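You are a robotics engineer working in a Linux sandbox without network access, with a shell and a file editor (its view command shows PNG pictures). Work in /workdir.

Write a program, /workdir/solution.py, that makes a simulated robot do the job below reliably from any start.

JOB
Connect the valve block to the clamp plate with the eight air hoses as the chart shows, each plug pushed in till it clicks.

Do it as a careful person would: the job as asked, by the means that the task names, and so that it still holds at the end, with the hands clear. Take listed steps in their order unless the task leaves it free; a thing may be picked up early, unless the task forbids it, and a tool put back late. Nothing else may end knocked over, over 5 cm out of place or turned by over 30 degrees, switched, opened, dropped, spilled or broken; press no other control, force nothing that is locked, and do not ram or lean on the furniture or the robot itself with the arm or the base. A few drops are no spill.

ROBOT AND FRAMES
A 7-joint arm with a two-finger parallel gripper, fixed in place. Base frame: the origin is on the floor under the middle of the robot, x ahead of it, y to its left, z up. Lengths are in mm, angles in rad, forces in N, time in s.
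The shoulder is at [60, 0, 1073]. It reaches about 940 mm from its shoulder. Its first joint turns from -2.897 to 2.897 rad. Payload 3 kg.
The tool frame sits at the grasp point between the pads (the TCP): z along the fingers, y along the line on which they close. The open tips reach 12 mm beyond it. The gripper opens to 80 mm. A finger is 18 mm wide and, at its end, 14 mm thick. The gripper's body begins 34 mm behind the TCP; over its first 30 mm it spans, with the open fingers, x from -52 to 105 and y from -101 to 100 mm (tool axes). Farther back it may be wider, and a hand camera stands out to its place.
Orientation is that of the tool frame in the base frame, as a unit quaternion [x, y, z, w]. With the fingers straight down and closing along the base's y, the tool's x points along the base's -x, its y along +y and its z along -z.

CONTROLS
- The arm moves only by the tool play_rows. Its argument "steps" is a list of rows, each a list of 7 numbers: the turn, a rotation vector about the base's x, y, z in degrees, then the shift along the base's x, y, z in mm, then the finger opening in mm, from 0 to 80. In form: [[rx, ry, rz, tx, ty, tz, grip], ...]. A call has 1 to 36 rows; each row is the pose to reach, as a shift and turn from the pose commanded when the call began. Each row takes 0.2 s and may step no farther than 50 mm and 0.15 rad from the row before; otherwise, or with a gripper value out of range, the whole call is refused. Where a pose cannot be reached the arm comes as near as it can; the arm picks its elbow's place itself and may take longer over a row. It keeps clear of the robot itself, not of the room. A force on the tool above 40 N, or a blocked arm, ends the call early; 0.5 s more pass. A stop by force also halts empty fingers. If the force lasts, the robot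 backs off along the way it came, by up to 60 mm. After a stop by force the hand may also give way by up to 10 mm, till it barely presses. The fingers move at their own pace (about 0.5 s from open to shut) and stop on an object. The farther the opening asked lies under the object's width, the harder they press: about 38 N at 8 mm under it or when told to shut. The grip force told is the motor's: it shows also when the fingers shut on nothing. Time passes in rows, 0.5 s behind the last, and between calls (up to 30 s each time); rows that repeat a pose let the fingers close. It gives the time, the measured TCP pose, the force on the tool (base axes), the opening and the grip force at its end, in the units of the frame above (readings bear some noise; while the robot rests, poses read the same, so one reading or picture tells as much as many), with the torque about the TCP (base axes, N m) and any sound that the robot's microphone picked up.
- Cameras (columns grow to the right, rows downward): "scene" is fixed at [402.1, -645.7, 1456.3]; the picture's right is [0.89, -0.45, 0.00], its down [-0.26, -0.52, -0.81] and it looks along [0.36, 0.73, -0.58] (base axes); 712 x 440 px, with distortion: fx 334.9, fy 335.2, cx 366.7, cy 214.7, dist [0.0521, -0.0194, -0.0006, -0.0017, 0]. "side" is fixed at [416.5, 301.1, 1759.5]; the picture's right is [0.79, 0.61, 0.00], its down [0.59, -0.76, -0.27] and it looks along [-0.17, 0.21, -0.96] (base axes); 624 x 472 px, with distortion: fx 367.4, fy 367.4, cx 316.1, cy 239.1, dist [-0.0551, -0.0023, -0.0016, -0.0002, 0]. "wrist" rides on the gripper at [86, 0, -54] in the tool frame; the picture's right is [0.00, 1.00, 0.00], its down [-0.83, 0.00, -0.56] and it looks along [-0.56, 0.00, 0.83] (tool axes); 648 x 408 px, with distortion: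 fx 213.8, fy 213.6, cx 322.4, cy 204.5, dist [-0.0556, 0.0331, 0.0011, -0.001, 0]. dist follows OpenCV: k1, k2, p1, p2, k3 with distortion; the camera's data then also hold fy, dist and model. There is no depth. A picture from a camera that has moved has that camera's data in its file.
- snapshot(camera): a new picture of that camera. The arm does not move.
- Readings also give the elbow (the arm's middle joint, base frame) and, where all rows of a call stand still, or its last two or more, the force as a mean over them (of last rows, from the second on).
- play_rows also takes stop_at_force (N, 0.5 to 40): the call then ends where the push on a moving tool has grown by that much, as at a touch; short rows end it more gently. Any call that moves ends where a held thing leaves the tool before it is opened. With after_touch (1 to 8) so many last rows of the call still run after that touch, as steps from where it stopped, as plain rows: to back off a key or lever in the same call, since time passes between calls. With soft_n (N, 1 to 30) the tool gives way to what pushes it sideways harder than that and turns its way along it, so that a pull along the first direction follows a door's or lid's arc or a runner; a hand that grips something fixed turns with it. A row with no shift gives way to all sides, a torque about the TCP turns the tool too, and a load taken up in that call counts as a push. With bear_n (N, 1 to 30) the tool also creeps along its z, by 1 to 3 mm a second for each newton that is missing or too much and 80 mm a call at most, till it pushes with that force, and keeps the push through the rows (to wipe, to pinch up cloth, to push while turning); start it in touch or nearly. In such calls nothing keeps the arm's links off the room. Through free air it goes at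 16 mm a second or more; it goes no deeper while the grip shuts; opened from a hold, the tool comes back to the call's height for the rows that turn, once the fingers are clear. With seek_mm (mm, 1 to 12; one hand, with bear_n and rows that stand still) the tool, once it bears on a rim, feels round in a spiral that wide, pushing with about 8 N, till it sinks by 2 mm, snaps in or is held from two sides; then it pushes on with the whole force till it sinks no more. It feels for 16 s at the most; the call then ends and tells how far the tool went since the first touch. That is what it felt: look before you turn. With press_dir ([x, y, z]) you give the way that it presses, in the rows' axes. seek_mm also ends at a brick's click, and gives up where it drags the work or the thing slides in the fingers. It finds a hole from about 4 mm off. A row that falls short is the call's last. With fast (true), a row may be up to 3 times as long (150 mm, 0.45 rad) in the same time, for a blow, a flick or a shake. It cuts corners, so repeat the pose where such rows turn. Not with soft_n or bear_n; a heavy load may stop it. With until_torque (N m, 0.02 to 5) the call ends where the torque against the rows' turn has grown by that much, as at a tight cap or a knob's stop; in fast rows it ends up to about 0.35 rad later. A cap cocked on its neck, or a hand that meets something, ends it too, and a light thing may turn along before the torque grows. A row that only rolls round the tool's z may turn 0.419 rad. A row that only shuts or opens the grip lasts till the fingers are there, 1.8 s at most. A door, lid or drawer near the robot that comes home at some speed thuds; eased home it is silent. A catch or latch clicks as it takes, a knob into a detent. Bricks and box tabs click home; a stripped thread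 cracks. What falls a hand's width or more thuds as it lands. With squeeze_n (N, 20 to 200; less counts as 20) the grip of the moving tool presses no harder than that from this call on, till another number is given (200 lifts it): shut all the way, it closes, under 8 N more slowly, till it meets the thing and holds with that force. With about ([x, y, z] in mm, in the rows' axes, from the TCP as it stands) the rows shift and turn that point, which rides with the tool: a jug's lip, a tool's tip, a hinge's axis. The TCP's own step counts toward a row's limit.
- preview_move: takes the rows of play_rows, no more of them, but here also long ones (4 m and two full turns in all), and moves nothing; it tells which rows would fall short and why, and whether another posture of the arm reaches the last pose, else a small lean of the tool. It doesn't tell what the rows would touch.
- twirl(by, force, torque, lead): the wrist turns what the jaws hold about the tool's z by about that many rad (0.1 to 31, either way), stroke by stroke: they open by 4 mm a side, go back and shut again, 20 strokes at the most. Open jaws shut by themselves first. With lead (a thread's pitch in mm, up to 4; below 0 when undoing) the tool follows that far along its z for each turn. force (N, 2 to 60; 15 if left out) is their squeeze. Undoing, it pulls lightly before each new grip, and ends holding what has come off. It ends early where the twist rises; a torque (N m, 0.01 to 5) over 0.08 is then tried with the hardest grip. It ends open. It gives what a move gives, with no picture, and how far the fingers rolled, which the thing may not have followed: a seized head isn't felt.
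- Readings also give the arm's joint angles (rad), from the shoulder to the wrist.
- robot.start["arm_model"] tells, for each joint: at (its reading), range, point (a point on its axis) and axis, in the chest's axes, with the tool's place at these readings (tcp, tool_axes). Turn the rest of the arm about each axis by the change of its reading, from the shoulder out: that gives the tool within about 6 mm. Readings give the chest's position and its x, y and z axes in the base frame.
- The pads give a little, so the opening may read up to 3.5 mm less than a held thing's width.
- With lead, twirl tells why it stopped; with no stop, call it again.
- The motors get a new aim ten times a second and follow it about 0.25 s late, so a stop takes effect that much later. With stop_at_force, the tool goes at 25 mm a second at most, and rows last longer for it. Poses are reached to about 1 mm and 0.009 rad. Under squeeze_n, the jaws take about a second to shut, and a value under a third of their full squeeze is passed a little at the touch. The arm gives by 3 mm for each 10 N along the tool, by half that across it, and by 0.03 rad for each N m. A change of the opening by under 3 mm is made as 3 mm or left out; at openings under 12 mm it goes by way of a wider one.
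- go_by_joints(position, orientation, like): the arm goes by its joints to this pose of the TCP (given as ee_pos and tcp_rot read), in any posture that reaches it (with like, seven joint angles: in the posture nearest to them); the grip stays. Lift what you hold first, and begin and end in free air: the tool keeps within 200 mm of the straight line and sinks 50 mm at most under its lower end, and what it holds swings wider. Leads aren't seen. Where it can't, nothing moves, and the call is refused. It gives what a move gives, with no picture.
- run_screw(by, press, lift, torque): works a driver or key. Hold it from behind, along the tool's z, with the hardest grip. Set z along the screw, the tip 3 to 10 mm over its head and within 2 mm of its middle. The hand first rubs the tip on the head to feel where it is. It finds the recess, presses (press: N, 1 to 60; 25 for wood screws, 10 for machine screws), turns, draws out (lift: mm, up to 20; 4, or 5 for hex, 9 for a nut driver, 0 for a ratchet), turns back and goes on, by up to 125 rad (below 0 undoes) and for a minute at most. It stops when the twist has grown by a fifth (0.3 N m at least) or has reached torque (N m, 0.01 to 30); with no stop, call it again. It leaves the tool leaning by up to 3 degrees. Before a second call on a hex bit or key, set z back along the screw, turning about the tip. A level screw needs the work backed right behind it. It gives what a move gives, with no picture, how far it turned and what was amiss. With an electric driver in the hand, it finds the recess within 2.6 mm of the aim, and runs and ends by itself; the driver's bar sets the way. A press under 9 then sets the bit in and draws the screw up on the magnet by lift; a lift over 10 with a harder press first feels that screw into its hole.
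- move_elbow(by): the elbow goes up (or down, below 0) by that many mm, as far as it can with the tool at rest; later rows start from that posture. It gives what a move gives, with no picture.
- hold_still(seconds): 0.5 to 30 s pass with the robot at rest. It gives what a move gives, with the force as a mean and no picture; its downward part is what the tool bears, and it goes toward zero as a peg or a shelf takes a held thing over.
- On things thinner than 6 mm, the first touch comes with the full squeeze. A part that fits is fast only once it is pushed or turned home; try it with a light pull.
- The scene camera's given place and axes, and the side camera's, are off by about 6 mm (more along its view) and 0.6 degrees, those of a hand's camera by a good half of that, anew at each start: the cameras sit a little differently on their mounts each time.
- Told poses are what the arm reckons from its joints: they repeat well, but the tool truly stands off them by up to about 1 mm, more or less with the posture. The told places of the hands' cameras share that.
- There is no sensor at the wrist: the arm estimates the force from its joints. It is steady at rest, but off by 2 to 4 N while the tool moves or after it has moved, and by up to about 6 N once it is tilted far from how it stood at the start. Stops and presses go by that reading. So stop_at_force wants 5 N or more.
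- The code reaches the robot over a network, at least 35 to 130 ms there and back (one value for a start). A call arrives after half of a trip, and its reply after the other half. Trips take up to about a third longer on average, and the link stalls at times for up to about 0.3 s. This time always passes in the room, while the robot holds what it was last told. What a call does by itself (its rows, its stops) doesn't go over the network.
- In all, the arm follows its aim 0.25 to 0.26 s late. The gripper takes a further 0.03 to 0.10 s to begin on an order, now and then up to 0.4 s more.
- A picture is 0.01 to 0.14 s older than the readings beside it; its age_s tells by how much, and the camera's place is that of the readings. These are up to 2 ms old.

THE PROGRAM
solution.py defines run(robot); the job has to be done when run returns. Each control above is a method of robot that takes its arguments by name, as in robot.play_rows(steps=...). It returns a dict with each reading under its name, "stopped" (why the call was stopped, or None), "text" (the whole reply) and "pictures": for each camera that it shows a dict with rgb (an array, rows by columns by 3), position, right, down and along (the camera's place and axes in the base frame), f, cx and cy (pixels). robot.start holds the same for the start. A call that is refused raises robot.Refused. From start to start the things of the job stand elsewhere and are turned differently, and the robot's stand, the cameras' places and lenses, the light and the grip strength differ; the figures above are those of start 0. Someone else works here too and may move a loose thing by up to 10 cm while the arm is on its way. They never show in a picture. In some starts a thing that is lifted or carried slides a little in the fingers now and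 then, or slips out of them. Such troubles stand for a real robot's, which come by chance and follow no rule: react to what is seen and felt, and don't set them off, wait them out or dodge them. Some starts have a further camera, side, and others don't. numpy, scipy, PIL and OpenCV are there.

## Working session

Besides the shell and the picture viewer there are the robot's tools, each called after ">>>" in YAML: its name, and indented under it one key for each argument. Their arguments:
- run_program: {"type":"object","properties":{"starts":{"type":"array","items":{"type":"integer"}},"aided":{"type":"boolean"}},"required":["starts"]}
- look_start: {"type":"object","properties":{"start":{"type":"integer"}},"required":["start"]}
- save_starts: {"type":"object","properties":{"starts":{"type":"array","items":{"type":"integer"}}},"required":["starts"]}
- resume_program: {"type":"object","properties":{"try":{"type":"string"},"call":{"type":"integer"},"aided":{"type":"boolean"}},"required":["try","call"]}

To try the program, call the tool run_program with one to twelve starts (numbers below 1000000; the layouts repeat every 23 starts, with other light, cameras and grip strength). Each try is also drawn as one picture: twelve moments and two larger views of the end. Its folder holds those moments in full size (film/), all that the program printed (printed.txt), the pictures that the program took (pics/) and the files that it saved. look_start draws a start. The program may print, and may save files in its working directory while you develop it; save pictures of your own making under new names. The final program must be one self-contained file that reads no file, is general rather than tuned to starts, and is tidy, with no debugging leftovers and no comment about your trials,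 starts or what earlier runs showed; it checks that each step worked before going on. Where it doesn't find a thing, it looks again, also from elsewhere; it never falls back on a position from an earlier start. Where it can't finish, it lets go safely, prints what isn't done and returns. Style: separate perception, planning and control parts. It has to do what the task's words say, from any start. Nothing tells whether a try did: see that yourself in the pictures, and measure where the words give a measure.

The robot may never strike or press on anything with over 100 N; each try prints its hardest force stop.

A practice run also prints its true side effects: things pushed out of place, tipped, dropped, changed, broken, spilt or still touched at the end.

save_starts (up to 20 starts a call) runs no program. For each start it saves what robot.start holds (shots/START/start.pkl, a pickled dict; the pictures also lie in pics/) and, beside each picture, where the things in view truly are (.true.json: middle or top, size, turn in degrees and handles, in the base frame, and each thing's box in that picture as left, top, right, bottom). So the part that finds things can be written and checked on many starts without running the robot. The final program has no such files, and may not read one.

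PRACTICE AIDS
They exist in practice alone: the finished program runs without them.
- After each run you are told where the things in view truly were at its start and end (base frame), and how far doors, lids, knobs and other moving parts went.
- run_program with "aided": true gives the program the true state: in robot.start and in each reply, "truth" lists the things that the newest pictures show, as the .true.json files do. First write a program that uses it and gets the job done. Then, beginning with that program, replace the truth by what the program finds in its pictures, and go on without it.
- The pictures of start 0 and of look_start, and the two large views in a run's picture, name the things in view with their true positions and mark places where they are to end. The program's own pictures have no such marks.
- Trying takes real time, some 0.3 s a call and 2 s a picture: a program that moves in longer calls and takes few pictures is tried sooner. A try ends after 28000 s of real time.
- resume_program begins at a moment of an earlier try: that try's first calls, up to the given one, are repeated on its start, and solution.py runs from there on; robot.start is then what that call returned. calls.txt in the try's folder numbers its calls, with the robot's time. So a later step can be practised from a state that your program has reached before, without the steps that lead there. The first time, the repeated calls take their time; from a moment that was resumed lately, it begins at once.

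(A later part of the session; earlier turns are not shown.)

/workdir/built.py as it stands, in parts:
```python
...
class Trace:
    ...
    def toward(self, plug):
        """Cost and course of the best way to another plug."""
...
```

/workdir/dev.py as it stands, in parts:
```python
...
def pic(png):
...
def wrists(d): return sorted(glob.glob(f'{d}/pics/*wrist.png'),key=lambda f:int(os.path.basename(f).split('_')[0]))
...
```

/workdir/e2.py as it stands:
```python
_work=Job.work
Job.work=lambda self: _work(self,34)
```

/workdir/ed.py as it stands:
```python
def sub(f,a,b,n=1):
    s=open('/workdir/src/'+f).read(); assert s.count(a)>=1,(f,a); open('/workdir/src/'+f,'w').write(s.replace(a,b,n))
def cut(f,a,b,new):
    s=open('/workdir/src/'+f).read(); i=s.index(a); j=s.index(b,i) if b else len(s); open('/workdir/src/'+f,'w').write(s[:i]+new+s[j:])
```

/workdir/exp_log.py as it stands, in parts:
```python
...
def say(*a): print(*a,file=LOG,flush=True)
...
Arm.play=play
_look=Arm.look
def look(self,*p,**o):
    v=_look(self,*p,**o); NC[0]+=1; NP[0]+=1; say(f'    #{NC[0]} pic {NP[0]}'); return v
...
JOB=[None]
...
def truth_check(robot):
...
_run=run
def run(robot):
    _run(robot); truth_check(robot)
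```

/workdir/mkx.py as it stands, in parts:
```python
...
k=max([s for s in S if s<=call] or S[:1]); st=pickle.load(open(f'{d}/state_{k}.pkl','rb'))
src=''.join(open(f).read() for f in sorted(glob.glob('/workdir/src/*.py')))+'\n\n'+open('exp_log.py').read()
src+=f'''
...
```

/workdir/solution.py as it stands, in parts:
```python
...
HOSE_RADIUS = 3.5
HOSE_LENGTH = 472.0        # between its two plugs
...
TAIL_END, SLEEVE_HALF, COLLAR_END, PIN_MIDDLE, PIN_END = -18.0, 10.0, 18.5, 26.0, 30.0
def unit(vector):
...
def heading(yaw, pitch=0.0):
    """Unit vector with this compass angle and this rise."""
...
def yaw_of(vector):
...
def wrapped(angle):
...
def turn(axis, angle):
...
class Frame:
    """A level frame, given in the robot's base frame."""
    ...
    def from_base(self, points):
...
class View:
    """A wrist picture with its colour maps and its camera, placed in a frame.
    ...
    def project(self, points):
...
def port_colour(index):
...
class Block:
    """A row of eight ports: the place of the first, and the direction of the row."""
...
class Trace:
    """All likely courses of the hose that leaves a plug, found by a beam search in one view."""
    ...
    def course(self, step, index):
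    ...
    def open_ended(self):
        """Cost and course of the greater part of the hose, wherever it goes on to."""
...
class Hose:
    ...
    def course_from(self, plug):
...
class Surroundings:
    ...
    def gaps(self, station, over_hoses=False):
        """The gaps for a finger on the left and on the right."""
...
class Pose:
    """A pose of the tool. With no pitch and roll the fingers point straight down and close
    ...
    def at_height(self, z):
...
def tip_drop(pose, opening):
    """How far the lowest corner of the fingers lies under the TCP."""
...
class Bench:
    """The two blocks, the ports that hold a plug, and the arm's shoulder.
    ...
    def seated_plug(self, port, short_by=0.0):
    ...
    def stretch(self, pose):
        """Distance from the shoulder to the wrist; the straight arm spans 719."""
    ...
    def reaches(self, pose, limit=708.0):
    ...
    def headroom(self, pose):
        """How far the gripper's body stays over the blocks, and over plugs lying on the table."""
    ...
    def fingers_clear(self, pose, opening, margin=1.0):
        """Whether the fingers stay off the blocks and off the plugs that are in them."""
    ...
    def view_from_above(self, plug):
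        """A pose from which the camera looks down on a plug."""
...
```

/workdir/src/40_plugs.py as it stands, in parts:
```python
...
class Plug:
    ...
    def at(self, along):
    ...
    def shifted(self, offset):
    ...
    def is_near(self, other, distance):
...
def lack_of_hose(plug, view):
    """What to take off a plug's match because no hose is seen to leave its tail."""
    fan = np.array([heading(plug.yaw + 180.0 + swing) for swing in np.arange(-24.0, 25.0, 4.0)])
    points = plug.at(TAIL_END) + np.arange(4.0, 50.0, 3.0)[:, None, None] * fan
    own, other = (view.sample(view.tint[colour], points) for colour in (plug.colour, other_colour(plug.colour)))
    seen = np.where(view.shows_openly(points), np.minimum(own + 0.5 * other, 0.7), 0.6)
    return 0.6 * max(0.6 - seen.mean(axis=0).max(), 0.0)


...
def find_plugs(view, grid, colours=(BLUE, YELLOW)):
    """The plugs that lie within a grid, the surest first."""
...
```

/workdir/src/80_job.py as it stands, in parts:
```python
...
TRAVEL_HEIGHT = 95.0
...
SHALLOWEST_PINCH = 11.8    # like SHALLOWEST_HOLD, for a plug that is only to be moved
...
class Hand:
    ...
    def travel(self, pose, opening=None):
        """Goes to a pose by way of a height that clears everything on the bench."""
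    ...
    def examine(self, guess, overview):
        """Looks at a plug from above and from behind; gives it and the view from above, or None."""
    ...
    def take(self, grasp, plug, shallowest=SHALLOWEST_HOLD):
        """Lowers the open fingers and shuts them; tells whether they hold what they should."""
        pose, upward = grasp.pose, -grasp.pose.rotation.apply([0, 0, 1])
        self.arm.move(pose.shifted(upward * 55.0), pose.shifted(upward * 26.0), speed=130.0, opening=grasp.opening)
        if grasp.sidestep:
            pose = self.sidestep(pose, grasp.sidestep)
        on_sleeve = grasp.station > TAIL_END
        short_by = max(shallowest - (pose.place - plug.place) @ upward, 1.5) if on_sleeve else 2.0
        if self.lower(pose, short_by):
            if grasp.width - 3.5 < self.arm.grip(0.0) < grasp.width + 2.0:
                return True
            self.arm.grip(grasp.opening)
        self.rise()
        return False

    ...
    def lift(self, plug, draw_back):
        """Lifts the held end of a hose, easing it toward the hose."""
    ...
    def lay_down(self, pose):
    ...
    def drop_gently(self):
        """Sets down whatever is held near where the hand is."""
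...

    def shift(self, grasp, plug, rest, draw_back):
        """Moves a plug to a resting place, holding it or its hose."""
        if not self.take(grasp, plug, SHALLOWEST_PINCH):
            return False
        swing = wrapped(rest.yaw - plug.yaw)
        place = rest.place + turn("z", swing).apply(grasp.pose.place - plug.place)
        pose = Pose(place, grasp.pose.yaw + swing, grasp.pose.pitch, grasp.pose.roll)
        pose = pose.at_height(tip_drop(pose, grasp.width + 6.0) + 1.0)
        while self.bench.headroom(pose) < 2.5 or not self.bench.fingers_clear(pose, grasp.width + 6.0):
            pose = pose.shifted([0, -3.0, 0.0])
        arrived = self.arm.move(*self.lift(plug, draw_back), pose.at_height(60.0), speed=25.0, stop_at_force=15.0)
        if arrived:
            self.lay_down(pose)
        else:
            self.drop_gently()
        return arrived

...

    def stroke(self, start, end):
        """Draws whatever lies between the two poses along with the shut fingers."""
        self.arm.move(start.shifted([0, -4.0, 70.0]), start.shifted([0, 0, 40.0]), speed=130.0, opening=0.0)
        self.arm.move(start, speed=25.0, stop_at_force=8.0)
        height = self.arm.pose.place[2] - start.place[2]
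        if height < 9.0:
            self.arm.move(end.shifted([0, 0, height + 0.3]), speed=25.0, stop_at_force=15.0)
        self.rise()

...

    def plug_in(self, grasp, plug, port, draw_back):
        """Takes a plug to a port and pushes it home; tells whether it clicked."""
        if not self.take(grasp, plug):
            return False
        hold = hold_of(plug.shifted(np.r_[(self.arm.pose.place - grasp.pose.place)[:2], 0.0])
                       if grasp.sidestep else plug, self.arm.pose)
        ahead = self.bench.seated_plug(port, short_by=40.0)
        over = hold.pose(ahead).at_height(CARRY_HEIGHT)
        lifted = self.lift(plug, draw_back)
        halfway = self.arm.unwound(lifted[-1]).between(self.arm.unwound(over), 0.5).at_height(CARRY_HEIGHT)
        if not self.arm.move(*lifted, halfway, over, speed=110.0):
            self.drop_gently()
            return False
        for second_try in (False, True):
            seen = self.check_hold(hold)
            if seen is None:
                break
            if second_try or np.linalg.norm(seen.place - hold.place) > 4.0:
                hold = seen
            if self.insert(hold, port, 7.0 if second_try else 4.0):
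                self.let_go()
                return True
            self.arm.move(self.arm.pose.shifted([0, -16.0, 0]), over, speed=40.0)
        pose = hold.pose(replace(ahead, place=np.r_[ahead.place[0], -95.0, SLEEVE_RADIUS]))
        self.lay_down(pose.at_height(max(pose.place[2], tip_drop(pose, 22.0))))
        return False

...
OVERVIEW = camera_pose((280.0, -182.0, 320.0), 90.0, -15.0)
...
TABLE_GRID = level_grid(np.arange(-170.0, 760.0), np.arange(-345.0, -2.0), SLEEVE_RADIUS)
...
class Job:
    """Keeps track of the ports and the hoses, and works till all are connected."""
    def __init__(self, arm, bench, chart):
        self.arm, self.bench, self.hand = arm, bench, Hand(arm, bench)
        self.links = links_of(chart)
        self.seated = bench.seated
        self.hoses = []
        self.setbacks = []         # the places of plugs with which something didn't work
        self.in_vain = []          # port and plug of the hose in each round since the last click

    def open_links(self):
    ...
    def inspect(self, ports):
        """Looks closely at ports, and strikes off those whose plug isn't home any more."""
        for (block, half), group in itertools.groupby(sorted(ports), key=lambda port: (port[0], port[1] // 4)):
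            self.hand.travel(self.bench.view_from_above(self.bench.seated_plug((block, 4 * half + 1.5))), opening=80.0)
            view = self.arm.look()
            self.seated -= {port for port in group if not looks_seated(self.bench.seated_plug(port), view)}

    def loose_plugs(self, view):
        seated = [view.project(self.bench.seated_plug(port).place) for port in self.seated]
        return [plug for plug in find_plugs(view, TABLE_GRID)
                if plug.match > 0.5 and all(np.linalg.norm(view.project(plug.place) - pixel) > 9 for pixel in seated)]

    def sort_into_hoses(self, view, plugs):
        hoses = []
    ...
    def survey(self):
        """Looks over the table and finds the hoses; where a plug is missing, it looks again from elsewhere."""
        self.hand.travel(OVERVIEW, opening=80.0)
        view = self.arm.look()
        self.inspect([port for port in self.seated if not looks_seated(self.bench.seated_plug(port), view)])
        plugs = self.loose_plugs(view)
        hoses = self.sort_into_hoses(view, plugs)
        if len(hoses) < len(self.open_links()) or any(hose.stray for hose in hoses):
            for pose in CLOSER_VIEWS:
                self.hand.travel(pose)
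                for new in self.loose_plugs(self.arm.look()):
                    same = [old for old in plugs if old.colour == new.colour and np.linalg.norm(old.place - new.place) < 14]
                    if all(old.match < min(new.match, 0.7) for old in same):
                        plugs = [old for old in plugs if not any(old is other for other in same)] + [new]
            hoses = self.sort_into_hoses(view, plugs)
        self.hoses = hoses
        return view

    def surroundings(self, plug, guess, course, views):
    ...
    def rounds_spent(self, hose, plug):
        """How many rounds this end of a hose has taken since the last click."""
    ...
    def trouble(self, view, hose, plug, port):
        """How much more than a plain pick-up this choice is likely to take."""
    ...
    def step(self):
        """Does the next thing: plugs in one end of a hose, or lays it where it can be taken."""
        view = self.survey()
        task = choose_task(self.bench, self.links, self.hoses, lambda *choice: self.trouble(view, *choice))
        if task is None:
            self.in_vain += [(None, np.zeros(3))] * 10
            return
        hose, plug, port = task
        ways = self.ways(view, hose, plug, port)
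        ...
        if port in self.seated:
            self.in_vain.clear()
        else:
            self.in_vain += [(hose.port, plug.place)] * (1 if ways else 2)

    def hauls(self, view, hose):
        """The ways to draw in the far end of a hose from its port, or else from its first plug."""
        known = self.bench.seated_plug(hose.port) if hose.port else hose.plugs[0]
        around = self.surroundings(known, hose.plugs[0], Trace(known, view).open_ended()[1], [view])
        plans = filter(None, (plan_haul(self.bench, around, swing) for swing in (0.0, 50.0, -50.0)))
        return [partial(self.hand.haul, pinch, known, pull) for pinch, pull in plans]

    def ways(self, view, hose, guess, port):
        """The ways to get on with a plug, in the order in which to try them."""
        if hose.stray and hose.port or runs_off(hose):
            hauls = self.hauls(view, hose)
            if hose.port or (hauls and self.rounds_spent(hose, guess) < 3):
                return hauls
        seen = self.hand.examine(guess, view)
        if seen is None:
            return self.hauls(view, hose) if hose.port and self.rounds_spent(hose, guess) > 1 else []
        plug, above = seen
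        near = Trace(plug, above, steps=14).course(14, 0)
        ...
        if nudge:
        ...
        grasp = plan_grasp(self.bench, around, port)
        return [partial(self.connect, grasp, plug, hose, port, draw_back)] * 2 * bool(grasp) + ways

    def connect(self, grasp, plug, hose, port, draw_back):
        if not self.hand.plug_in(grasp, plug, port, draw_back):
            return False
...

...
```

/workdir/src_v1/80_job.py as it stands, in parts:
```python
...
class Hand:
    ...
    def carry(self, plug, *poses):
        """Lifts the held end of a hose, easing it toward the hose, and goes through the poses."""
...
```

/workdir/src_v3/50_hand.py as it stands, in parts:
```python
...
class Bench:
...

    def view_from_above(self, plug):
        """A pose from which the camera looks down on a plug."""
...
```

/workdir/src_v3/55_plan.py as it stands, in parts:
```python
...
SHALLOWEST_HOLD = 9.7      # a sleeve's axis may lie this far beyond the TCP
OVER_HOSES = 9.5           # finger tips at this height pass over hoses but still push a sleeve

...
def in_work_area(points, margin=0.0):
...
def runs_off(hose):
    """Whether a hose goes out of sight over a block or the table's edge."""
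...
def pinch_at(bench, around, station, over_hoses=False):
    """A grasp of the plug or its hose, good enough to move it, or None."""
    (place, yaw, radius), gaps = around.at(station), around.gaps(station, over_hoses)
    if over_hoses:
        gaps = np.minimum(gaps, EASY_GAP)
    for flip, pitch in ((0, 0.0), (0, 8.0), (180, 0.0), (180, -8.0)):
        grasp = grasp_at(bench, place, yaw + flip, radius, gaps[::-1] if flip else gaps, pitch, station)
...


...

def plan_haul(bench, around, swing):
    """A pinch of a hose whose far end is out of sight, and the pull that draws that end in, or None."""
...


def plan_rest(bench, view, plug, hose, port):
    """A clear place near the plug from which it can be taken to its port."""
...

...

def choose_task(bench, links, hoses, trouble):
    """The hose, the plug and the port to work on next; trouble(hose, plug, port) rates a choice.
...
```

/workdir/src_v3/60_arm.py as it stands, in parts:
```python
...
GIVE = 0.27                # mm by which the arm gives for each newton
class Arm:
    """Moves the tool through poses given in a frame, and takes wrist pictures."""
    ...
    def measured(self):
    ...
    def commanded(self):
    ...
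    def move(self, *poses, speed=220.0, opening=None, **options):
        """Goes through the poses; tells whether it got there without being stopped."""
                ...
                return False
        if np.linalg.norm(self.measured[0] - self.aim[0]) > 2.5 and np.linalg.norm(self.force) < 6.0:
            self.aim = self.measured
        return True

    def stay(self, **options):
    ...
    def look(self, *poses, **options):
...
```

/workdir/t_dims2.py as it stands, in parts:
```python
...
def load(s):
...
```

View /workdir/v/m.png

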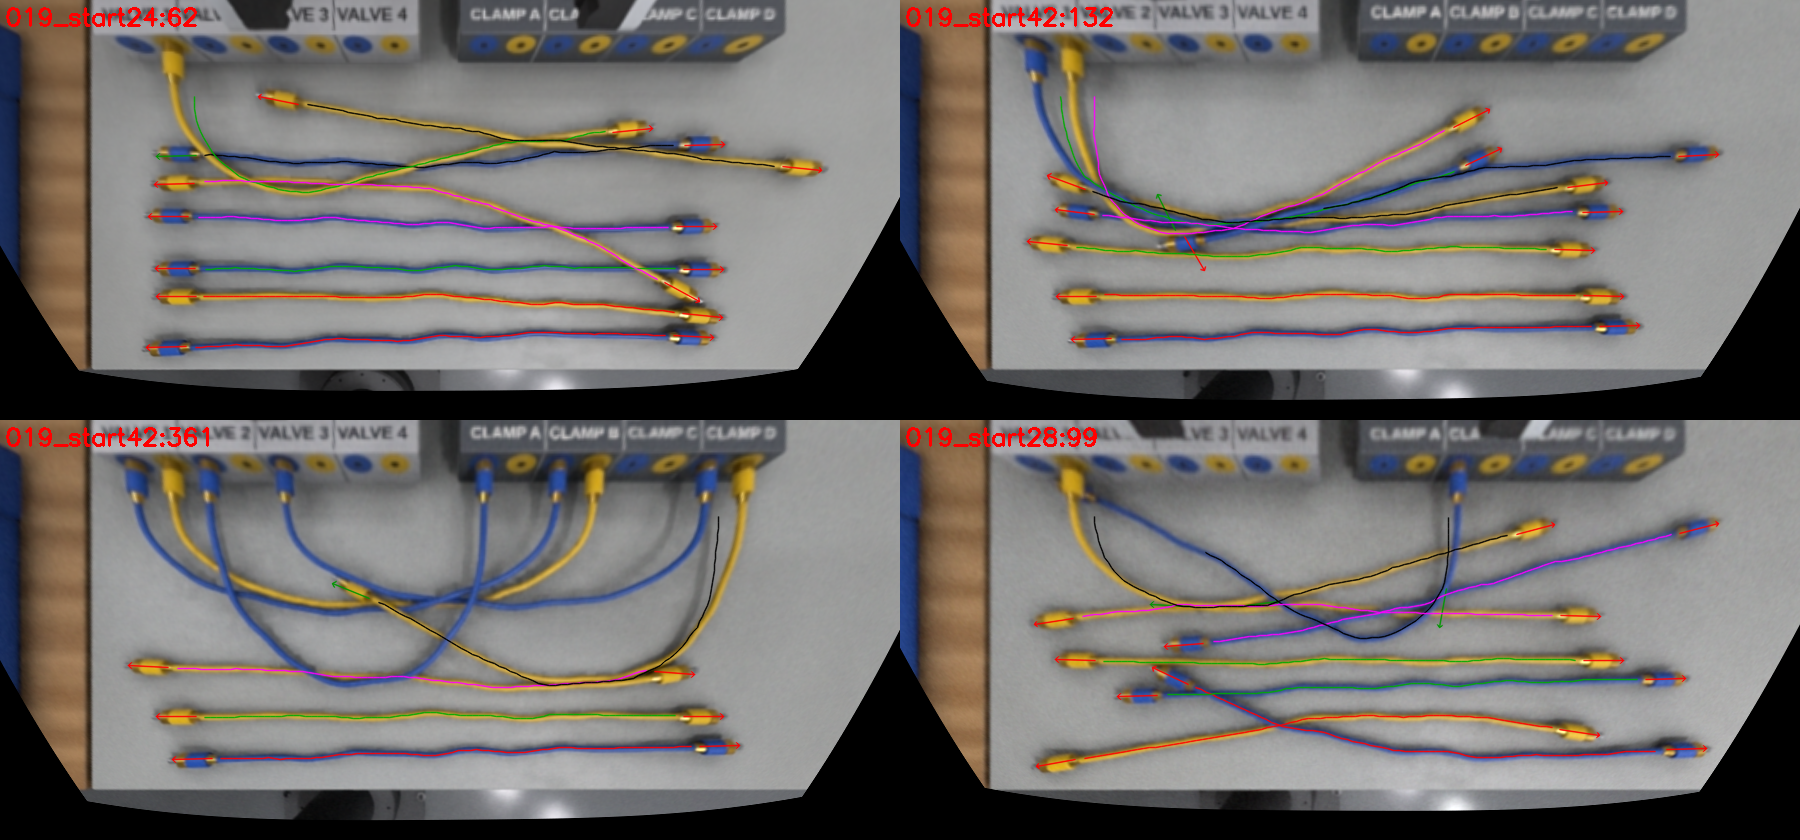

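```bash
cd /workdir && python3 - <<'E'
from ed import *
sub('40_plugs.py','max(0.6 - seen.mean(axis=0).max(), 0.0)','max(0.6 - float(seen.mean(axis=0).max()), 0.0)')
# ---- arm
sub('60_arm.py','''        if np.linalg.norm(self.measured[0] - self.aim[0]) > 2.5 and np.linalg.norm(self.force) < 6.0:
            self.aim = self.measured
        return True
''','''        miss, force = np.linalg.norm(self.measured[0] - self.aim[0]), np.linalg.norm(self.force)
        arrived = miss < 6.0 + GIVE * force
        if not arrived or (miss > 2.5 and force < 6.0):
            self.aim = self.measured
        return arrived

    def straighten(self):
        """Brings the elbow back over the line from the shoulder to the tool, if it has wandered off."""
        if abs(self.reply["joint angles"][2]) < 0.45:
            return
        place, rotation = self.aim
        azimuth = yaw_of(place - self.shoulder_in_base)
        twist = wrapped(azimuth - self.frame.yaw - self.commanded.yaw)
        self.reply = self.robot.go_by_joints(position=place.tolist(), orientation=rotation.as_quat().tolist(),
                                             like=[np.radians(azimuth), -0.2, 0.0, 2.2, 0.0, 1.2, np.radians(twist)])
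        self.aim = self.measured
''')
# ---- plan
sub('55_plan.py','''    (place, yaw, radius), gaps = around.at(station), around.gaps(station, over_hoses)
''','''    (place, yaw, radius), gaps = around.at(station), around.gaps(station, over_hoses)
    if station < TAIL_END:         # the height of a hose isn't well known, so reach far under it
        place = np.r_[place[:2], max(place[2] - 12.0, HOSE_RADIUS)]
''')
cut('55_plan.py','def plan_haul(','def plan_rest(','''def easy_course(seated, side, rise):
    """The curve in which a hose from a port lies by itself, off to the left (-1) or right (1)."""
    lengths = np.arange(0.0, HOSE_LENGTH, 2.0)
    yaws = seated.yaw + 180.0 + side * (90.0 + rise) * (1 - np.exp(-lengths / 80.0))
    return lengths, seated.at(TAIL_END) + 2.0 * np.cumsum([heading(yaw) for yaw in yaws], axis=0), yaws


def plan_hauls(bench, around):
    """Ways to swing a hose from a port into the open, where its other plug can't be got at.

    Each is a pinch far along the hose and the pose to which it is taken.
    """
    inside = in_work_area(around.points, 10.0) & (around.stations < -150.0)
    pinches = filter(None, (pinch_at(bench, around, station) for station in around.stations[inside][::3]))
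    best = []
    for pinch in sorted(pinches, key=lambda grasp: grasp.cost + 0.1 * grasp.station):
        if all(abs(pinch.station - other.station) > 40.0 for other in best):
            best.append(pinch)
    side = 1 if around.points[-1, 0] > around.plug.place[0] else -1
    if not in_work_area(easy_course(around.plug, side, 0.0)[1][-1], 30.0):
        side = -side
    rises = (-8.0, 6.0) if around.points[-1, 1] > -170.0 else (8.0, -2.0)
    hauls = []
    for rise, pinch in itertools.product(rises, best[:2]):
        lengths, points, yaws = easy_course(around.plug, side, rise)
        there = np.abs(lengths + pinch.station - TAIL_END).argmin()
        swing = wrapped(yaws[there] + 180.0 - around.at(pinch.station)[1])
        pose = Pose(points[there], pinch.pose.yaw + swing, pinch.pose.pitch)
        if bench.reaches(pose.at_height(15.0)):
            hauls.append((pinch, pose))
    return hauls


''')
cut('55_plan.py','def choose_task(',None,'''def upset(bench, hose, plug, port):
    """Rates what it does to the other end of a loose hose when this plug goes to a port."""
    far = hose.course_from(plug)[-1]
    spare = SETTLED_SPAN - np.linalg.norm((bench.seated_plug(port).at(-50.0) - far)[:2])
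    if runs_off(hose):
        return 0.1 * spare
    pushed_to = far + unit(far - hose.course_from(plug)[-8]) * (max(spare, 0.0) + 20.0)
    return 0.06 * spare + 25.0 * (not in_work_area(pushed_to)) if spare > 0 else -0.02 * spare


def choose_task(bench, links, hoses, trouble):
    """The hose, the plug and the port to work on next; trouble(hose, plug, port) rates a choice.

    A hose that is half connected comes first, then the one that lies nearest to the blocks.
    """
    tasks, seated = [], bench.seated
    nearest = max((hose.course[:, 1].mean() for hose in hoses if not hose.port), default=0.0)
    for hose in hoses:
        if hose.port:
            port = next(link[1 - link.index(hose.port)] for link in links if hose.port in link)
            tasks.append((trouble(hose, hose.plugs[0], port) + 120.0 * hose.doubt - 100.0, hose, hose.plugs[0], port))
            continue
        rank, link = next((rank, link) for rank, link in enumerate(links)
                          if port_colour(link[0][1]) == hose.colour and not seated & set(link))
        waiting = sum(not set(earlier) <= seated for earlier in links[:rank])
        for plug in hose.plugs:
            port = link[int(plug.place[0] > hose.course[:, 0].mean())]
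            if runs_off(hose):
                port = min(link, key=partial(upset, bench, hose, plug))
            cost = (0.5 * (nearest - hose.course[:, 1].mean()) + 6.0 * waiting + upset(bench, hose, plug, port)
                    + 40.0 * hose.doubt - 60.0 * runs_off(hose) + trouble(hose, plug, port))
            tasks.append((cost, hose, plug, port))
    return min(tasks, key=lambda task: task[0])[1:] if tasks else None
''')
sub('55_plan.py','''OVER_HOSES = 9.5 ''','''SETTLED_SPAN = 425.0       # the loose end of a hose comes to lie this far from its port
OVER_HOSES = 9.5 ''')
# ---- job
sub('80_job.py','if on_sleeve else 2.0','if on_sleeve else 5.5')
cut('80_job.py','    def shift(','    def stroke(','''    def carry(self, grasp, plug, pose, draw_back):
        """Takes a plug or a hose and lays it down at a pose; tells whether it got there."""
        if not self.take(grasp, plug, SHALLOWEST_PINCH):
            return False
        pose = pose.at_height(tip_drop(pose, grasp.width + 6.0) + 1.0)
        while self.bench.headroom(pose) < 2.5 or not self.bench.fingers_clear(pose, grasp.width + 6.0):
            pose = pose.shifted([0, -3.0, 0.0])
        arrived = self.arm.move(*self.lift(plug, draw_back), pose.at_height(60.0), speed=25.0, stop_at_force=15.0)
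        if arrived:
            self.lay_down(pose)
        else:
            self.drop_gently()
        return arrived

    def shift(self, grasp, plug, rest, draw_back):
        """Moves a plug to a resting place, holding it or its hose."""
        swing = wrapped(rest.yaw - plug.yaw)
        place = rest.place + turn("z", swing).apply(grasp.pose.place - plug.place)
        return self.carry(grasp, plug, replace(grasp.pose, place=place, yaw=grasp.pose.yaw + swing), draw_back)

    def haul(self, grasp, seated, pose):
        """Swings a hose from a port round; whether that has freed its end remains to be seen."""
        self.travel(grasp.pose.at_height(TRAVEL_HEIGHT), opening=grasp.opening)
        self.carry(grasp, seated, pose, 0.0)

''')
sub('80_job.py','''    def plug_in(self, grasp, plug, port, draw_back):''','''    def plug_in(self, grasp, plug, port, draw_back, may_snag):''')
sub('80_job.py','''        if not self.arm.move(*lifted, halfway, over, speed=110.0):''','''        care = dict(speed=25.0, stop_at_force=15.0) if may_snag else dict(speed=110.0)
        if not self.arm.move(*lifted, halfway, over, **care):''')
sub('80_job.py','self.hand.plug_in(grasp, plug, port, draw_back):','self.hand.plug_in(grasp, plug, port, draw_back, runs_off(hose)):')
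sub('80_job.py','''            self.hand.travel(self.bench.view_from_above(self.bench.seated_plug((block, 4 * half + 1.5))), opening=80.0)
''','''            middle = self.bench.seated_plug((block, 4 * half + 1.5))
            self.hand.travel(Pose(middle.at(-7.0), middle.yaw, 4.0).at_height(115.0), opening=80.0)
''')
sub('80_job.py','''        self.in_vain = []  ''','''        self.phantoms = []         # what looked like plugs from afar, but not from near, since the last click
        self.in_vain = []  ''')
sub('80_job.py','''        return [plug for plug in find_plugs(view, TABLE_GRID)
                if plug.match > 0.5 and all(np.linalg.norm(view.project(plug.place) - pixel) > 9 for pixel in seated)]
''','''        return [plug for plug in find_plugs(view, TABLE_GRID)
                if plug.match > 0.5 and all(np.linalg.norm(view.project(plug.place) - pixel) > 9 for pixel in seated)
                and not (plug.weakness and any(plug.is_near(phantom, 12.0) for phantom in self.phantoms))]
''')
sub('80_job.py','''        self.hand.travel(OVERVIEW, opening=80.0)
        view = self.arm.look()
''','''        self.hand.travel(OVERVIEW, opening=80.0)
        self.arm.straighten()
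        view = self.arm.look()
''')
sub('80_job.py','''[old for old in plugs if old.colour == new.colour and np.linalg.norm(old.place - new.place) < 14]''','''[old for old in plugs if old.is_near(new, 14.0)]''')
sub('80_job.py','''if all(old.match < min(new.match, 0.7) for old in same):''','''if all(old.weakness > new.weakness + 0.02 for old in same):''')
sub('80_job.py','''            self.in_vain.clear()
''','''            self.in_vain.clear()
            self.phantoms.clear()
''')
cut('80_job.py','    def hauls(','        plug, above = seen','''    def hauls(self, view, hose):
        """The ways to draw in the far end of a hose, if it is in a port."""
        if not hose.port:
            return []
        seated = self.bench.seated_plug(hose.port)
        around = self.surroundings(seated, None, Trace(seated, view).open_ended()[1], [view])
        return [partial(self.hand.haul, pinch, seated, pose) for pinch, pose in plan_hauls(self.bench, around)]

    def ways(self, view, hose, guess, port):
        """The ways to get on with a plug, in the order in which to try them."""
        if hose.stray and hose.port:
            return self.hauls(view, hose)
        seen = self.hand.examine(guess, view)
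        if seen is None:
            self.phantoms.append(guess)
            return self.hauls(view, hose) if self.rounds_spent(hose, guess) > 2 else []
''')
sub('80_job.py','''* 2 * bool(grasp) + ways''','''* 2 * bool(grasp) + ways + self.hauls(view, hose)[:1]''')
s=open('exp_log.py').read()
s=s.replace("_look=Arm.look\n","""_st=Arm.straighten
def straighten(self):
    j=self.reply['joint angles']; r=self.reply; _st(self)
    if self.reply is not r: NC[0]+=1; say('NOTE joints',j[0],j[2],'>',self.reply['joint angles'][0],self.reply['joint angles'][2],self.reply['stopped'] or '')
Arm.straighten=straighten
_look=Arm.look
""")
open('exp_log.py','w').write(s)
E
python3 mk.py exp_log.py e2.py; python3 -m pyflakes solution.py 2>&1 | head; cat > t_task.py <<'E'
from dev import *
cal=pickle.load(open('cal.pkl','rb'))
for s in range(23):
    b,m=cal[s]; fr=Frame(b[0].first-[0,0,30],b[0].yaw)
    v=View(pic(wrists(f'sv/{s}')[2]),fr,m)
    B=Bench([Block(fr.from_base(k.first),wrapped(k.yaw-fr.yaw)) for k in b],fr.from_base([60,0,1073]))
    class A: robot=None
    J=Job(A,B,[1,0,3,2]); J.hoses=J.sort_into_hoses(v,J.loose_plugs(v))
    t=choose_task(B,J.links,J.hoses,lambda *c:J.trouble(v,*c))
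    print(s,len(J.hoses),sum(h.stray for h in J.hoses),round(max(h.doubt for h in J.hoses),2),t[1].colour,t[1].place[:2].round(),t[2],round(upset(B,*t),1),round(B.stretch(Pose([507,-25,115],90,4))))
E
python3 t_task.py
```

```text
1834 lines
python3.13: No module named pyflakes
0 8 0 0.0 yellow [  9. -79.] (0, 1) 0.8 704
1 8 1 0.02 yellow [-20. -63.] (0, 1) 0.2 676
2 8 0 0.0 yellow [102. -29.] (0, 1) 2.7 704
3 8 1 0.01 yellow [618. -74.] (0, 1) 5.6 610
4 8 0 0.0 yellow [ 45. -58.] (0, 1) 1.6 623
5 8 1 0.09 yellow [ -3. -91.] (0, 1) 0.5 583
6 8 0 0.0 yellow [ 17. -30.] (0, 1) 1.0 727
7 8 0 0.02 yellow [ 20. -43.] (0, 1) 1.0 652
8 8 0 0.0 blue [114. -48.] (0, 0) 3.6 605
9 8 0 0.0 yellow [-19. -35.] (0, 1) 0.3 651
10 8 0 0.0 yellow [ 97. -68.] (0, 1) 2.6 703
11 8 0 0.0 blue [-11. -30.] (0, 0) 1.2 645
12 8 0 0.01 yellow [ 29. -36.] (0, 1) 1.2 692
13 8 0 0.0 yellow [101. -27.] (0, 1) 2.7 571
14 8 0 0.0 blue [113. -24.] (0, 0) 3.6 580
15 8 0 0.03 yellow [ 62. -31.] (0, 1) 1.8 663
16 8 0 0.0 yellow [ 74. -62.] (0, 1) 2.1 664
17 8 0 0.0 yellow [ 55. -59.] (0, 1) 1.7 694
18 8 0 0.0 blue [-22. -25.] (0, 0) 0.9 651
19 8 0 0.0 yellow [ 56. -64.] (0, 1) 1.7 622
20 8 0 0.0 yellow [ 66. -27.] (0, 1) 2.0 664
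21 8 0 0.0 yellow [483. -40.] (1, 3) 0.1 703
22 8 0 0.0 yellow [ 66. -61.] (0, 1) 1.9 694
```

```bash
cd /workdir && python3 - <<'E'
from ed import *
sub('80_job.py','''            middle = self.bench.seated_plug((block, 4 * half + 1.5))
            self.hand.travel(Pose(middle.at(-7.0), middle.yaw, 4.0).at_height(115.0), opening=80.0)
''','''            self.hand.travel(self.bench.view_of_port((block, 4 * half + 1.5)), opening=80.0)
''')
sub('50_hand.py','''    def view_from_above(''','''    def view_of_port(self, port):
        """A pose from which the camera sees how deep the plugs round a port sit."""
        plug = self.seated_plug(port)
        poses = [Pose(plug.at(-back), plug.yaw, pitch).at_height(115.0) for back, pitch in ((7, 4), (18, 10), (30, 16))]
        return next((pose for pose in poses if self.reaches(pose)), poses[-1])

    def view_from_above(''')
s=open('exp_log.py').read()
s=s.replace("    _run(robot); truth_check(robot)\n","""    _run(robot); job=JOB[0]
    if job:
        v=job.survey(); say('TRUTH links',*[f"{Trace(job.bench.seated_plug(a),v).toward(job.bench.seated_plug(b))[0]:.0f}" for a,b in job.links],'open',job.open_links())
    truth_check(robot)
""")
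open('exp_log.py','w').write(s)
E
python3 mk.py exp_log.py e2.py
```

```text
1842 lines
```

>>> run_program:
  starts: [49,51,48,53,56,58,63,64]
  aided: true

```text
start 49: the program ran to its end; ended at 1288 s after 597 calls; force stops 0; side effects: none; picture: runs/020_start49/film.png
truly, at the start (base frame, mm): blue air hose middle [430.0, 104.0, 744.0]; blue hose plug middle [246.0, 288.0, 747.0], turned -135.0 degrees; blue hose plug middle [614.0, -79.0, 747.0], turned -136.0 degrees; yellow air hose middle [450.0, 124.0, 744.0]; yellow hose plug middle [266.0, 308.0, 747.0], turned -137.0 degrees; yellow hose plug middle [634.0, -60.0, 747.0], turned -137.0 degrees; blue air hose middle [553.0, 71.0, 744.0]; blue hose plug middle [360.0, 244.0, 747.0], turned 41.0 degrees; blue hose plug middle [766.0, -76.0, 747.0], turned -122.0 degrees; yellow air hose middle [484.0, 160.0, 745.0]; yellow hose plug middle [305.0, 349.0, 747.0], turned 44.0 degrees; yellow hose plug middle [656.0, -34.0, 748.0], turned -132.0 degrees; blue air hose middle [509.0, 184.0, 744.0]; blue hose plug middle [325.0, 368.0, 747.0], turned -140.0 degrees; blue hose plug middle [693.0, 0.0, 747.0], turned -154.0 degrees; yellow air hose middle [717.0, 177.0, 768.0]
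truly, at the end (base frame, mm): blue air hose middle [555.0, 159.0, 760.0]; blue hose plug middle [555.0, 335.0, 770.0], turned -76.0 degrees; blue hose plug middle [733.0, 157.0, 769.0], turned -53.0 degrees; yellow air hose middle [483.0, 231.0, 758.0]; yellow hose plug middle [483.0, 408.0, 770.0], turned -45.0 degrees; yellow hose plug middle [661.0, 230.0, 770.0], turned -45.0 degrees; blue air hose middle [461.0, 254.0, 756.0]; blue hose plug middle [459.0, 432.0, 770.0], turned -10.0 degrees; blue hose plug middle [637.0, 254.0, 770.0], turned -46.0 degrees; yellow air hose middle [603.0, 158.0, 760.0]; yellow hose plug middle [531.0, 359.0, 769.0], turned -45.0 degrees; yellow hose plug middle [804.0, 85.0, 770.0], turned -46.0 degrees; blue air hose middle [581.0, 183.0, 757.0]; blue hose plug middle [507.0, 383.0, 770.0], turned -2.0 degrees; blue hose plug middle [781.0, 110.0, 770.0], turned 160.0 degrees; yellow air hose middle [551.0, 328.0, 769.0]
Not connected: valve 4 yellow to clamp C yellow.

start 51: the program ran to its end; ended at 986 s after 518 calls; force stops 0; side effects: none; picture: runs/020_start51/film.png
truly, at the start (base frame, mm): blue air hose middle [326.0, -311.0, 746.0]; blue hose plug middle [396.0, -65.0, 748.0], turned 166.0 degrees; blue hose plug middle [318.0, -568.0, 747.0], turned 5.0 degrees; yellow air hose middle [343.0, -208.0, 744.0]; yellow hose plug middle [310.0, 49.0, 747.0], turned 173.0 degrees; yellow hose plug middle [341.0, -467.0, 747.0], turned 145.0 degrees; blue air hose middle [387.0, -292.0, 744.0]; blue hose plug middle [380.0, -32.0, 747.0], turned 79.0 degrees; blue hose plug middle [393.0, -552.0, 747.0], turned 144.0 degrees; yellow air hose middle [411.0, -230.0, 744.0]; yellow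 hose plug middle [412.0, 30.0, 747.0], turned 164.0 degrees; yellow hose plug middle [412.0, -490.0, 747.0], turned 163.0 degrees; blue air hose middle [498.0, -337.0, 747.0]; blue hose plug middle [425.0, -88.0, 747.0], turned -161.0 degrees; blue hose plug middle [543.0, -591.0, 747.0], turned 4.0 degrees; yellow air hose middle [463.0, -208.0, 744.0]
truly, at the end (base frame, mm): blue air hose middle [456.0, -295.0, 761.0]; blue hose plug middle [580.0, -155.0, 770.0], turned -90.0 degrees; blue hose plug middle [580.0, -407.0, 770.0], turned -90.0 degrees; yellow air hose middle [455.0, -314.0, 758.0]; yellow hose plug middle [579.0, -189.0, 770.0], turned -87.0 degrees; yellow hose plug middle [580.0, -441.0, 770.0], turned 121.0 degrees; blue air hose middle [487.0, -171.0, 764.0]; blue hose plug middle [579.0, -19.0, 770.0], turned 77.0 degrees; blue hose plug middle [580.0, -271.0, 770.0], turned -98.0 degrees; yellow air hose middle [456.0, -180.0, 755.0]; yellow hose plug middle [580.0, -53.0, 770.0], turned -36.0 degrees; yellow hose plug middle [580.0, -305.0, 770.0], turned -120.0 degrees; blue air hose middle [491.0, -145.0, 758.0]; blue hose plug middle [580.0, 48.0, 770.0], turned 91.0 degrees; blue hose plug middle [580.0, -338.0, 770.0], turned 90.0 degrees; yellow air hose middle [490.0, -316.0, 757.0]
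All eight hoses are connected.

start 48: the program ran to its end; ended at 867 s after 456 calls; force stops 0; side effects: none; picture: runs/020_start48/film.png
truly, at the start (base frame, mm): blue air hose middle [310.0, 417.0, 744.0]; blue hose plug middle [50.0, 408.0, 747.0], turned -88.0 degrees; blue hose plug middle [570.0, 427.0, 747.0], turned -89.0 degrees; yellow air hose middle [235.0, 438.0, 744.0]; yellow hose plug middle [-25.0, 428.0, 747.0], turned -91.0 degrees; yellow hose plug middle [494.0, 448.0, 747.0], turned -90.0 degrees; blue air hose middle [315.0, 471.0, 744.0]; blue hose plug middle [55.0, 471.0, 747.0], turned -90.0 degrees; blue hose plug middle [575.0, 470.0, 747.0], turned -91.0 degrees; yellow air hose middle [387.0, 556.0, 744.0]; yellow hose plug middle [132.0, 506.0, 747.0], turned -138.0 degrees; yellow hose plug middle [642.0, 602.0, 747.0], turned -103.0 degrees; blue air hose middle [261.0, 524.0, 746.0]; blue hose plug middle [3.0, 547.0, 747.0], turned -98.0 degrees; blue hose plug middle [521.0, 518.0, 747.0], turned 90.0 degrees; yellow air hose middle [280.0, 579.0, 745.0]
truly, at the end (base frame, mm): blue air hose middle [333.0, 555.0, 760.0]; blue hose plug middle [205.0, 680.0, 770.0], turned 177.0 degrees; blue hose plug middle [457.0, 680.0, 769.0], turned -175.0 degrees; yellow air hose middle [365.0, 556.0, 758.0]; yellow hose plug middle [239.0, 680.0, 769.0], turned 27.0 degrees; yellow hose plug middle [491.0, 680.0, 770.0], turned -4.0 degrees; blue air hose middle [194.0, 555.0, 758.0]; blue hose plug middle [69.0, 680.0, 770.0], turned 164.0 degrees; blue hose plug middle [321.0, 679.0, 770.0], turned -115.0 degrees; yellow air hose middle [364.0, 589.0, 759.0]; yellow hose plug middle [171.0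, 680.0, 770.0], turned 172.0 degrees; yellow hose plug middle [558.0, 679.0, 770.0], turned -10.0 degrees; blue air hose middle [329.0, 591.0, 757.0]; blue hose plug middle [137.0, 680.0, 770.0], turned -179.0 degrees; blue hose plug middle [524.0, 680.0, 770.0], turned -180.0 degrees; yellow air hose middle [228.0, 555.0, 754.0]
All eight hoses are connected.

start 53: the program ran to its end; ended at 963 s after 500 calls; force stops 0; side effects: none; picture: runs/020_start53/film.png
truly, at the start (base frame, mm): blue air hose middle [453.0, 131.0, 744.0]; blue hose plug middle [269.0, 315.0, 747.0], turned -145.0 degrees; blue hose plug middle [635.0, -54.0, 747.0], turned 131.0 degrees; yellow air hose middle [485.0, 160.0, 744.0]; yellow hose plug middle [301.0, 344.0, 747.0], turned -137.0 degrees; yellow hose plug middle [669.0, -24.0, 747.0], turned -137.0 degrees; blue air hose middle [561.0, 149.0, 746.0]; blue hose plug middle [359.0, 312.0, 747.0], turned 51.0 degrees; blue hose plug middle [773.0, -1.0, 747.0], turned -120.0 degrees; yellow air hose middle [528.0, 201.0, 744.0]; yellow hose plug middle [342.0, 380.0, 747.0], turned -139.0 degrees; yellow hose plug middle [688.0, -4.0, 747.0], turned -155.0 degrees; blue air hose middle [521.0, 210.0, 748.0]; blue hose plug middle [355.0, 398.0, 747.0], turned 51.0 degrees; blue hose plug middle [583.0, -27.0, 748.0], turned 179.0 degrees; yellow air hose middle [679.0, 265.0, 746.0]
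truly, at the end (base frame, mm): blue air hose middle [592.0, 193.0, 759.0]; blue hose plug middle [590.0, 371.0, 770.0], turned -48.0 degrees; blue hose plug middle [769.0, 193.0, 770.0], turned -72.0 degrees; yellow air hose middle [615.0, 171.0, 757.0]; yellow hose plug middle [614.0, 347.0, 770.0], turned -44.0 degrees; yellow hose plug middle [793.0, 169.0, 770.0], turned 157.0 degrees; blue air hose middle [498.0, 288.0, 757.0]; blue hose plug middle [494.0, 467.0, 770.0], turned -42.0 degrees; blue hose plug middle [672.0, 289.0, 770.0], turned -45.0 degrees; yellow air hose middle [514.0, 273.0, 755.0]; yellow hose plug middle [518.0, 443.0, 770.0], turned 114.0 degrees; yellow hose plug middle [696.0, 265.0, 770.0], turned -47.0 degrees; blue air hose middle [614.0, 218.0, 757.0]; blue hose plug middle [543.0, 419.0, 770.0], turned -44.0 degrees; blue hose plug middle [815.0, 144.0, 770.0], turned -47.0 degrees; yellow air hose middle [641.0, 201.0, 753.0]
All eight hoses are connected.

start 56: the program ran to its end; ended at 968 s after 508 calls; force stops 0; side effects: none; picture: runs/020_start56/film.png
truly, at the start (base frame, mm): blue air hose middle [272.0, 417.0, 744.0]; blue hose plug middle [12.0, 408.0, 747.0], turned -93.0 degrees; blue hose plug middle [531.0, 426.0, 747.0], turned -96.0 degrees; yellow air hose middle [368.0, 461.0, 748.0]; yellow hose plug middle [112.0, 421.0, 748.0], turned -84.0 degrees; yellow hose plug middle [619.0, 527.0, 747.0], turned 106.0 degrees; blue air hose middle [240.0, 460.0, 744.0]; blue hose plug middle [-17.0, 491.0, 747.0], turned -101.0 degrees; blue hose plug middle [499.0, 463.0, 747.0], turned -80.0 degrees; yellow air hose middle [329.0, 505.0, 744.0]; yellow hose plug middle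 [70.0, 520.0, 747.0], turned -91.0 degrees; yellow hose plug middle [587.0, 478.0, 747.0], turned -96.0 degrees; blue air hose middle [255.0, 553.0, 746.0]; blue hose plug middle [-2.0, 544.0, 747.0], turned -92.0 degrees; blue hose plug middle [491.0, 637.0, 748.0], turned 125.0 degrees; yellow air hose middle [280.0, 569.0, 744.0]
truly, at the end (base frame, mm): blue air hose middle [332.0, 555.0, 760.0]; blue hose plug middle [205.0, 680.0, 770.0], turned 25.0 degrees; blue hose plug middle [457.0, 679.0, 769.0], turned -91.0 degrees; yellow air hose middle [365.0, 556.0, 756.0]; yellow hose plug middle [239.0, 680.0, 770.0], turned 0.0 degrees; yellow hose plug middle [491.0, 680.0, 770.0], turned 0.0 degrees; blue air hose middle [194.0, 555.0, 758.0]; blue hose plug middle [69.0, 680.0, 770.0], turned 58.0 degrees; blue hose plug middle [321.0, 679.0, 770.0], turned -75.0 degrees; yellow air hose middle [229.0, 555.0, 756.0]; yellow hose plug middle [103.0, 680.0, 770.0], turned 4.0 degrees; yellow hose plug middle [355.0, 680.0, 770.0], turned -1.0 degrees; blue air hose middle [332.0, 598.0, 760.0]; blue hose plug middle [138.0, 680.0, 770.0], turned -178.0 degrees; blue hose plug middle [524.0, 680.0, 770.0], turned 179.0 degrees; yellow air hose middle [369.0, 589.0, 758.0]
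All eight hoses are connected.

start 58: the program ran to its end; ended at 865 s after 433 calls; force stops 0; side effects: none; picture: runs/020_start58/film.png
truly, at the start (base frame, mm): blue air hose middle [540.0, 118.0, 744.0]; blue hose plug middle [340.0, 283.0, 747.0], turned -130.0 degrees; blue hose plug middle [726.0, -63.0, 747.0], turned -148.0 degrees; yellow air hose middle [492.0, 199.0, 744.0]; yellow hose plug middle [298.0, 373.0, 747.0], turned -149.0 degrees; yellow hose plug middle [685.0, 25.0, 747.0], turned -140.0 degrees; blue air hose middle [540.0, 215.0, 744.0]; blue hose plug middle [356.0, 399.0, 747.0], turned -135.0 degrees; blue hose plug middle [724.0, 31.0, 747.0], turned -136.0 degrees; yellow air hose middle [560.0, 235.0, 744.0]; yellow hose plug middle [376.0, 419.0, 747.0], turned -137.0 degrees; yellow hose plug middle [744.0, 51.0, 747.0], turned -136.0 degrees; blue air hose middle [580.0, 254.0, 744.0]; blue hose plug middle [396.0, 438.0, 747.0], turned -135.0 degrees; blue hose plug middle [764.0, 71.0, 747.0], turned -136.0 degrees; yellow air hose middle [676.0, 256.0, 744.0]
truly, at the end (base frame, mm): blue air hose middle [625.0, 231.0, 759.0]; blue hose plug middle [626.0, 406.0, 770.0], turned -58.0 degrees; blue hose plug middle [804.0, 228.0, 770.0], turned -52.0 degrees; yellow air hose middle [651.0, 205.0, 757.0]; yellow hose plug middle [650.0, 382.0, 770.0], turned -46.0 degrees; yellow hose plug middle [827.0, 203.0, 770.0], turned -37.0 degrees; blue air hose middle [531.0, 325.0, 757.0]; blue hose plug middle [529.0, 502.0, 770.0], turned -18.0 degrees; blue hose plug middle [708.0, 324.0, 770.0], turned -46.0 degrees; yellow air hose middle [554.0, 303.0, 755.0]; yellow hose plug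 middle [554.0, 478.0, 770.0], turned 14.0 degrees; yellow hose plug middle [732.0, 300.0, 770.0], turned -49.0 degrees; blue air hose middle [651.0, 253.0, 758.0]; blue hose plug middle [578.0, 454.0, 770.0], turned -52.0 degrees; blue hose plug middle [852.0, 180.0, 770.0], turned 151.0 degrees; yellow air hose middle [676.0, 230.0, 753.0]
All eight hoses are connected.

start 63: the program ran to its end; ended at 796 s after 446 calls; force stops 0; side effects: none; picture: runs/020_start63/film.png
truly, at the start (base frame, mm): blue air hose middle [284.0, 369.0, 744.0]; blue hose plug middle [24.0, 366.0, 747.0], turned -89.0 degrees; blue hose plug middle [544.0, 372.0, 747.0], turned -90.0 degrees; yellow air hose middle [415.0, 435.0, 746.0]; yellow hose plug middle [158.0, 392.0, 747.0], turned -89.0 degrees; yellow hose plug middle [670.0, 484.0, 747.0], turned -82.0 degrees; blue air hose middle [312.0, 432.0, 744.0]; blue hose plug middle [52.0, 433.0, 747.0], turned -87.0 degrees; blue hose plug middle [571.0, 425.0, 747.0], turned -96.0 degrees; yellow air hose middle [323.0, 460.0, 745.0]; yellow hose plug middle [64.0, 461.0, 747.0], turned -110.0 degrees; yellow hose plug middle [582.0, 442.0, 748.0], turned -7.0 degrees; blue air hose middle [330.0, 490.0, 744.0]; blue hose plug middle [70.0, 490.0, 747.0], turned -90.0 degrees; blue hose plug middle [590.0, 490.0, 747.0], turned -91.0 degrees; yellow air hose middle [330.0, 518.0, 744.0]
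truly, at the end (base frame, mm): blue air hose middle [380.0, 505.0, 761.0]; blue hose plug middle [255.0, 630.0, 770.0], turned 14.0 degrees; blue hose plug middle [507.0, 630.0, 770.0], turned -17.0 degrees; yellow air hose middle [415.0, 506.0, 756.0]; yellow hose plug middle [289.0, 630.0, 770.0], turned 176.0 degrees; yellow hose plug middle [541.0, 630.0, 770.0], turned 179.0 degrees; blue air hose middle [244.0, 505.0, 758.0]; blue hose plug middle [119.0, 630.0, 770.0], turned 85.0 degrees; blue hose plug middle [371.0, 629.0, 770.0], turned -83.0 degrees; yellow air hose middle [278.0, 505.0, 755.0]; yellow hose plug middle [153.0, 630.0, 770.0], turned 0.0 degrees; yellow hose plug middle [405.0, 630.0, 770.0], turned 0.0 degrees; blue air hose middle [381.0, 539.0, 758.0]; blue hose plug middle [188.0, 630.0, 770.0], turned 27.0 degrees; blue hose plug middle [574.0, 630.0, 770.0], turned -18.0 degrees; yellow air hose middle [415.0, 541.0, 756.0]
All eight hoses are connected.

start 64: the program ran to its end; ended at 1222 s after 607 calls; force stops 0; side effects: none; picture: runs/020_start64/film.png
truly, at the start (base frame, mm): blue air hose middle [201.0, 412.0, 744.0]; blue hose plug middle [-59.0, 415.0, 747.0], turned -91.0 degrees; blue hose plug middle [461.0, 408.0, 747.0], turned -92.0 degrees; yellow air hose middle [180.0, 456.0, 744.0]; yellow hose plug middle [-80.0, 456.0, 747.0], turned -92.0 degrees; yellow hose plug middle [440.0, 456.0, 747.0], turned -91.0 degrees; blue air hose middle [180.0, 484.0, 744.0]; blue hose plug middle [-80.0, 484.0, 747.0], turned -90.0 degrees; blue hose plug middle [440.0, 484.0, 747.0], turned -91.0 degrees; yellow air hose middle [244.0, 631.0, 744.0]; yellow hose plug middle [-16.0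, 641.0, 747.0], turned -108.0 degrees; yellow hose plug middle [503.0, 614.0, 747.0], turned -107.0 degrees; blue air hose middle [180.0, 540.0, 744.0]; blue hose plug middle [-80.0, 540.0, 747.0], turned -90.0 degrees; blue hose plug middle [440.0, 540.0, 747.0], turned -91.0 degrees; yellow air hose middle [245.0, 569.0, 744.0]
truly, at the end (base frame, mm): blue air hose middle [234.0, 555.0, 761.0]; blue hose plug middle [105.0, 680.0, 770.0], turned 10.0 degrees; blue hose plug middle [357.0, 679.0, 770.0], turned -22.0 degrees; yellow air hose middle [264.0, 556.0, 759.0]; yellow hose plug middle [139.0, 680.0, 770.0], turned 17.0 degrees; yellow hose plug middle [391.0, 680.0, 770.0], turned -8.0 degrees; blue air hose middle [96.0, 556.0, 757.0]; blue hose plug middle [-31.0, 680.0, 770.0], turned 13.0 degrees; blue hose plug middle [221.0, 680.0, 770.0], turned 1.0 degrees; yellow air hose middle [129.0, 588.0, 754.0]; yellow hose plug middle [-65.0, 680.0, 770.0], turned 12.0 degrees; yellow hose plug middle [322.0, 680.0, 770.0], turned -153.0 degrees; blue air hose middle [232.0, 588.0, 760.0]; blue hose plug middle [38.0, 680.0, 770.0], turned 6.0 degrees; blue hose plug middle [424.0, 680.0, 770.0], turned -89.0 degrees; yellow air hose middle [264.0, 590.0, 759.0]
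All eight hoses are connected.
```

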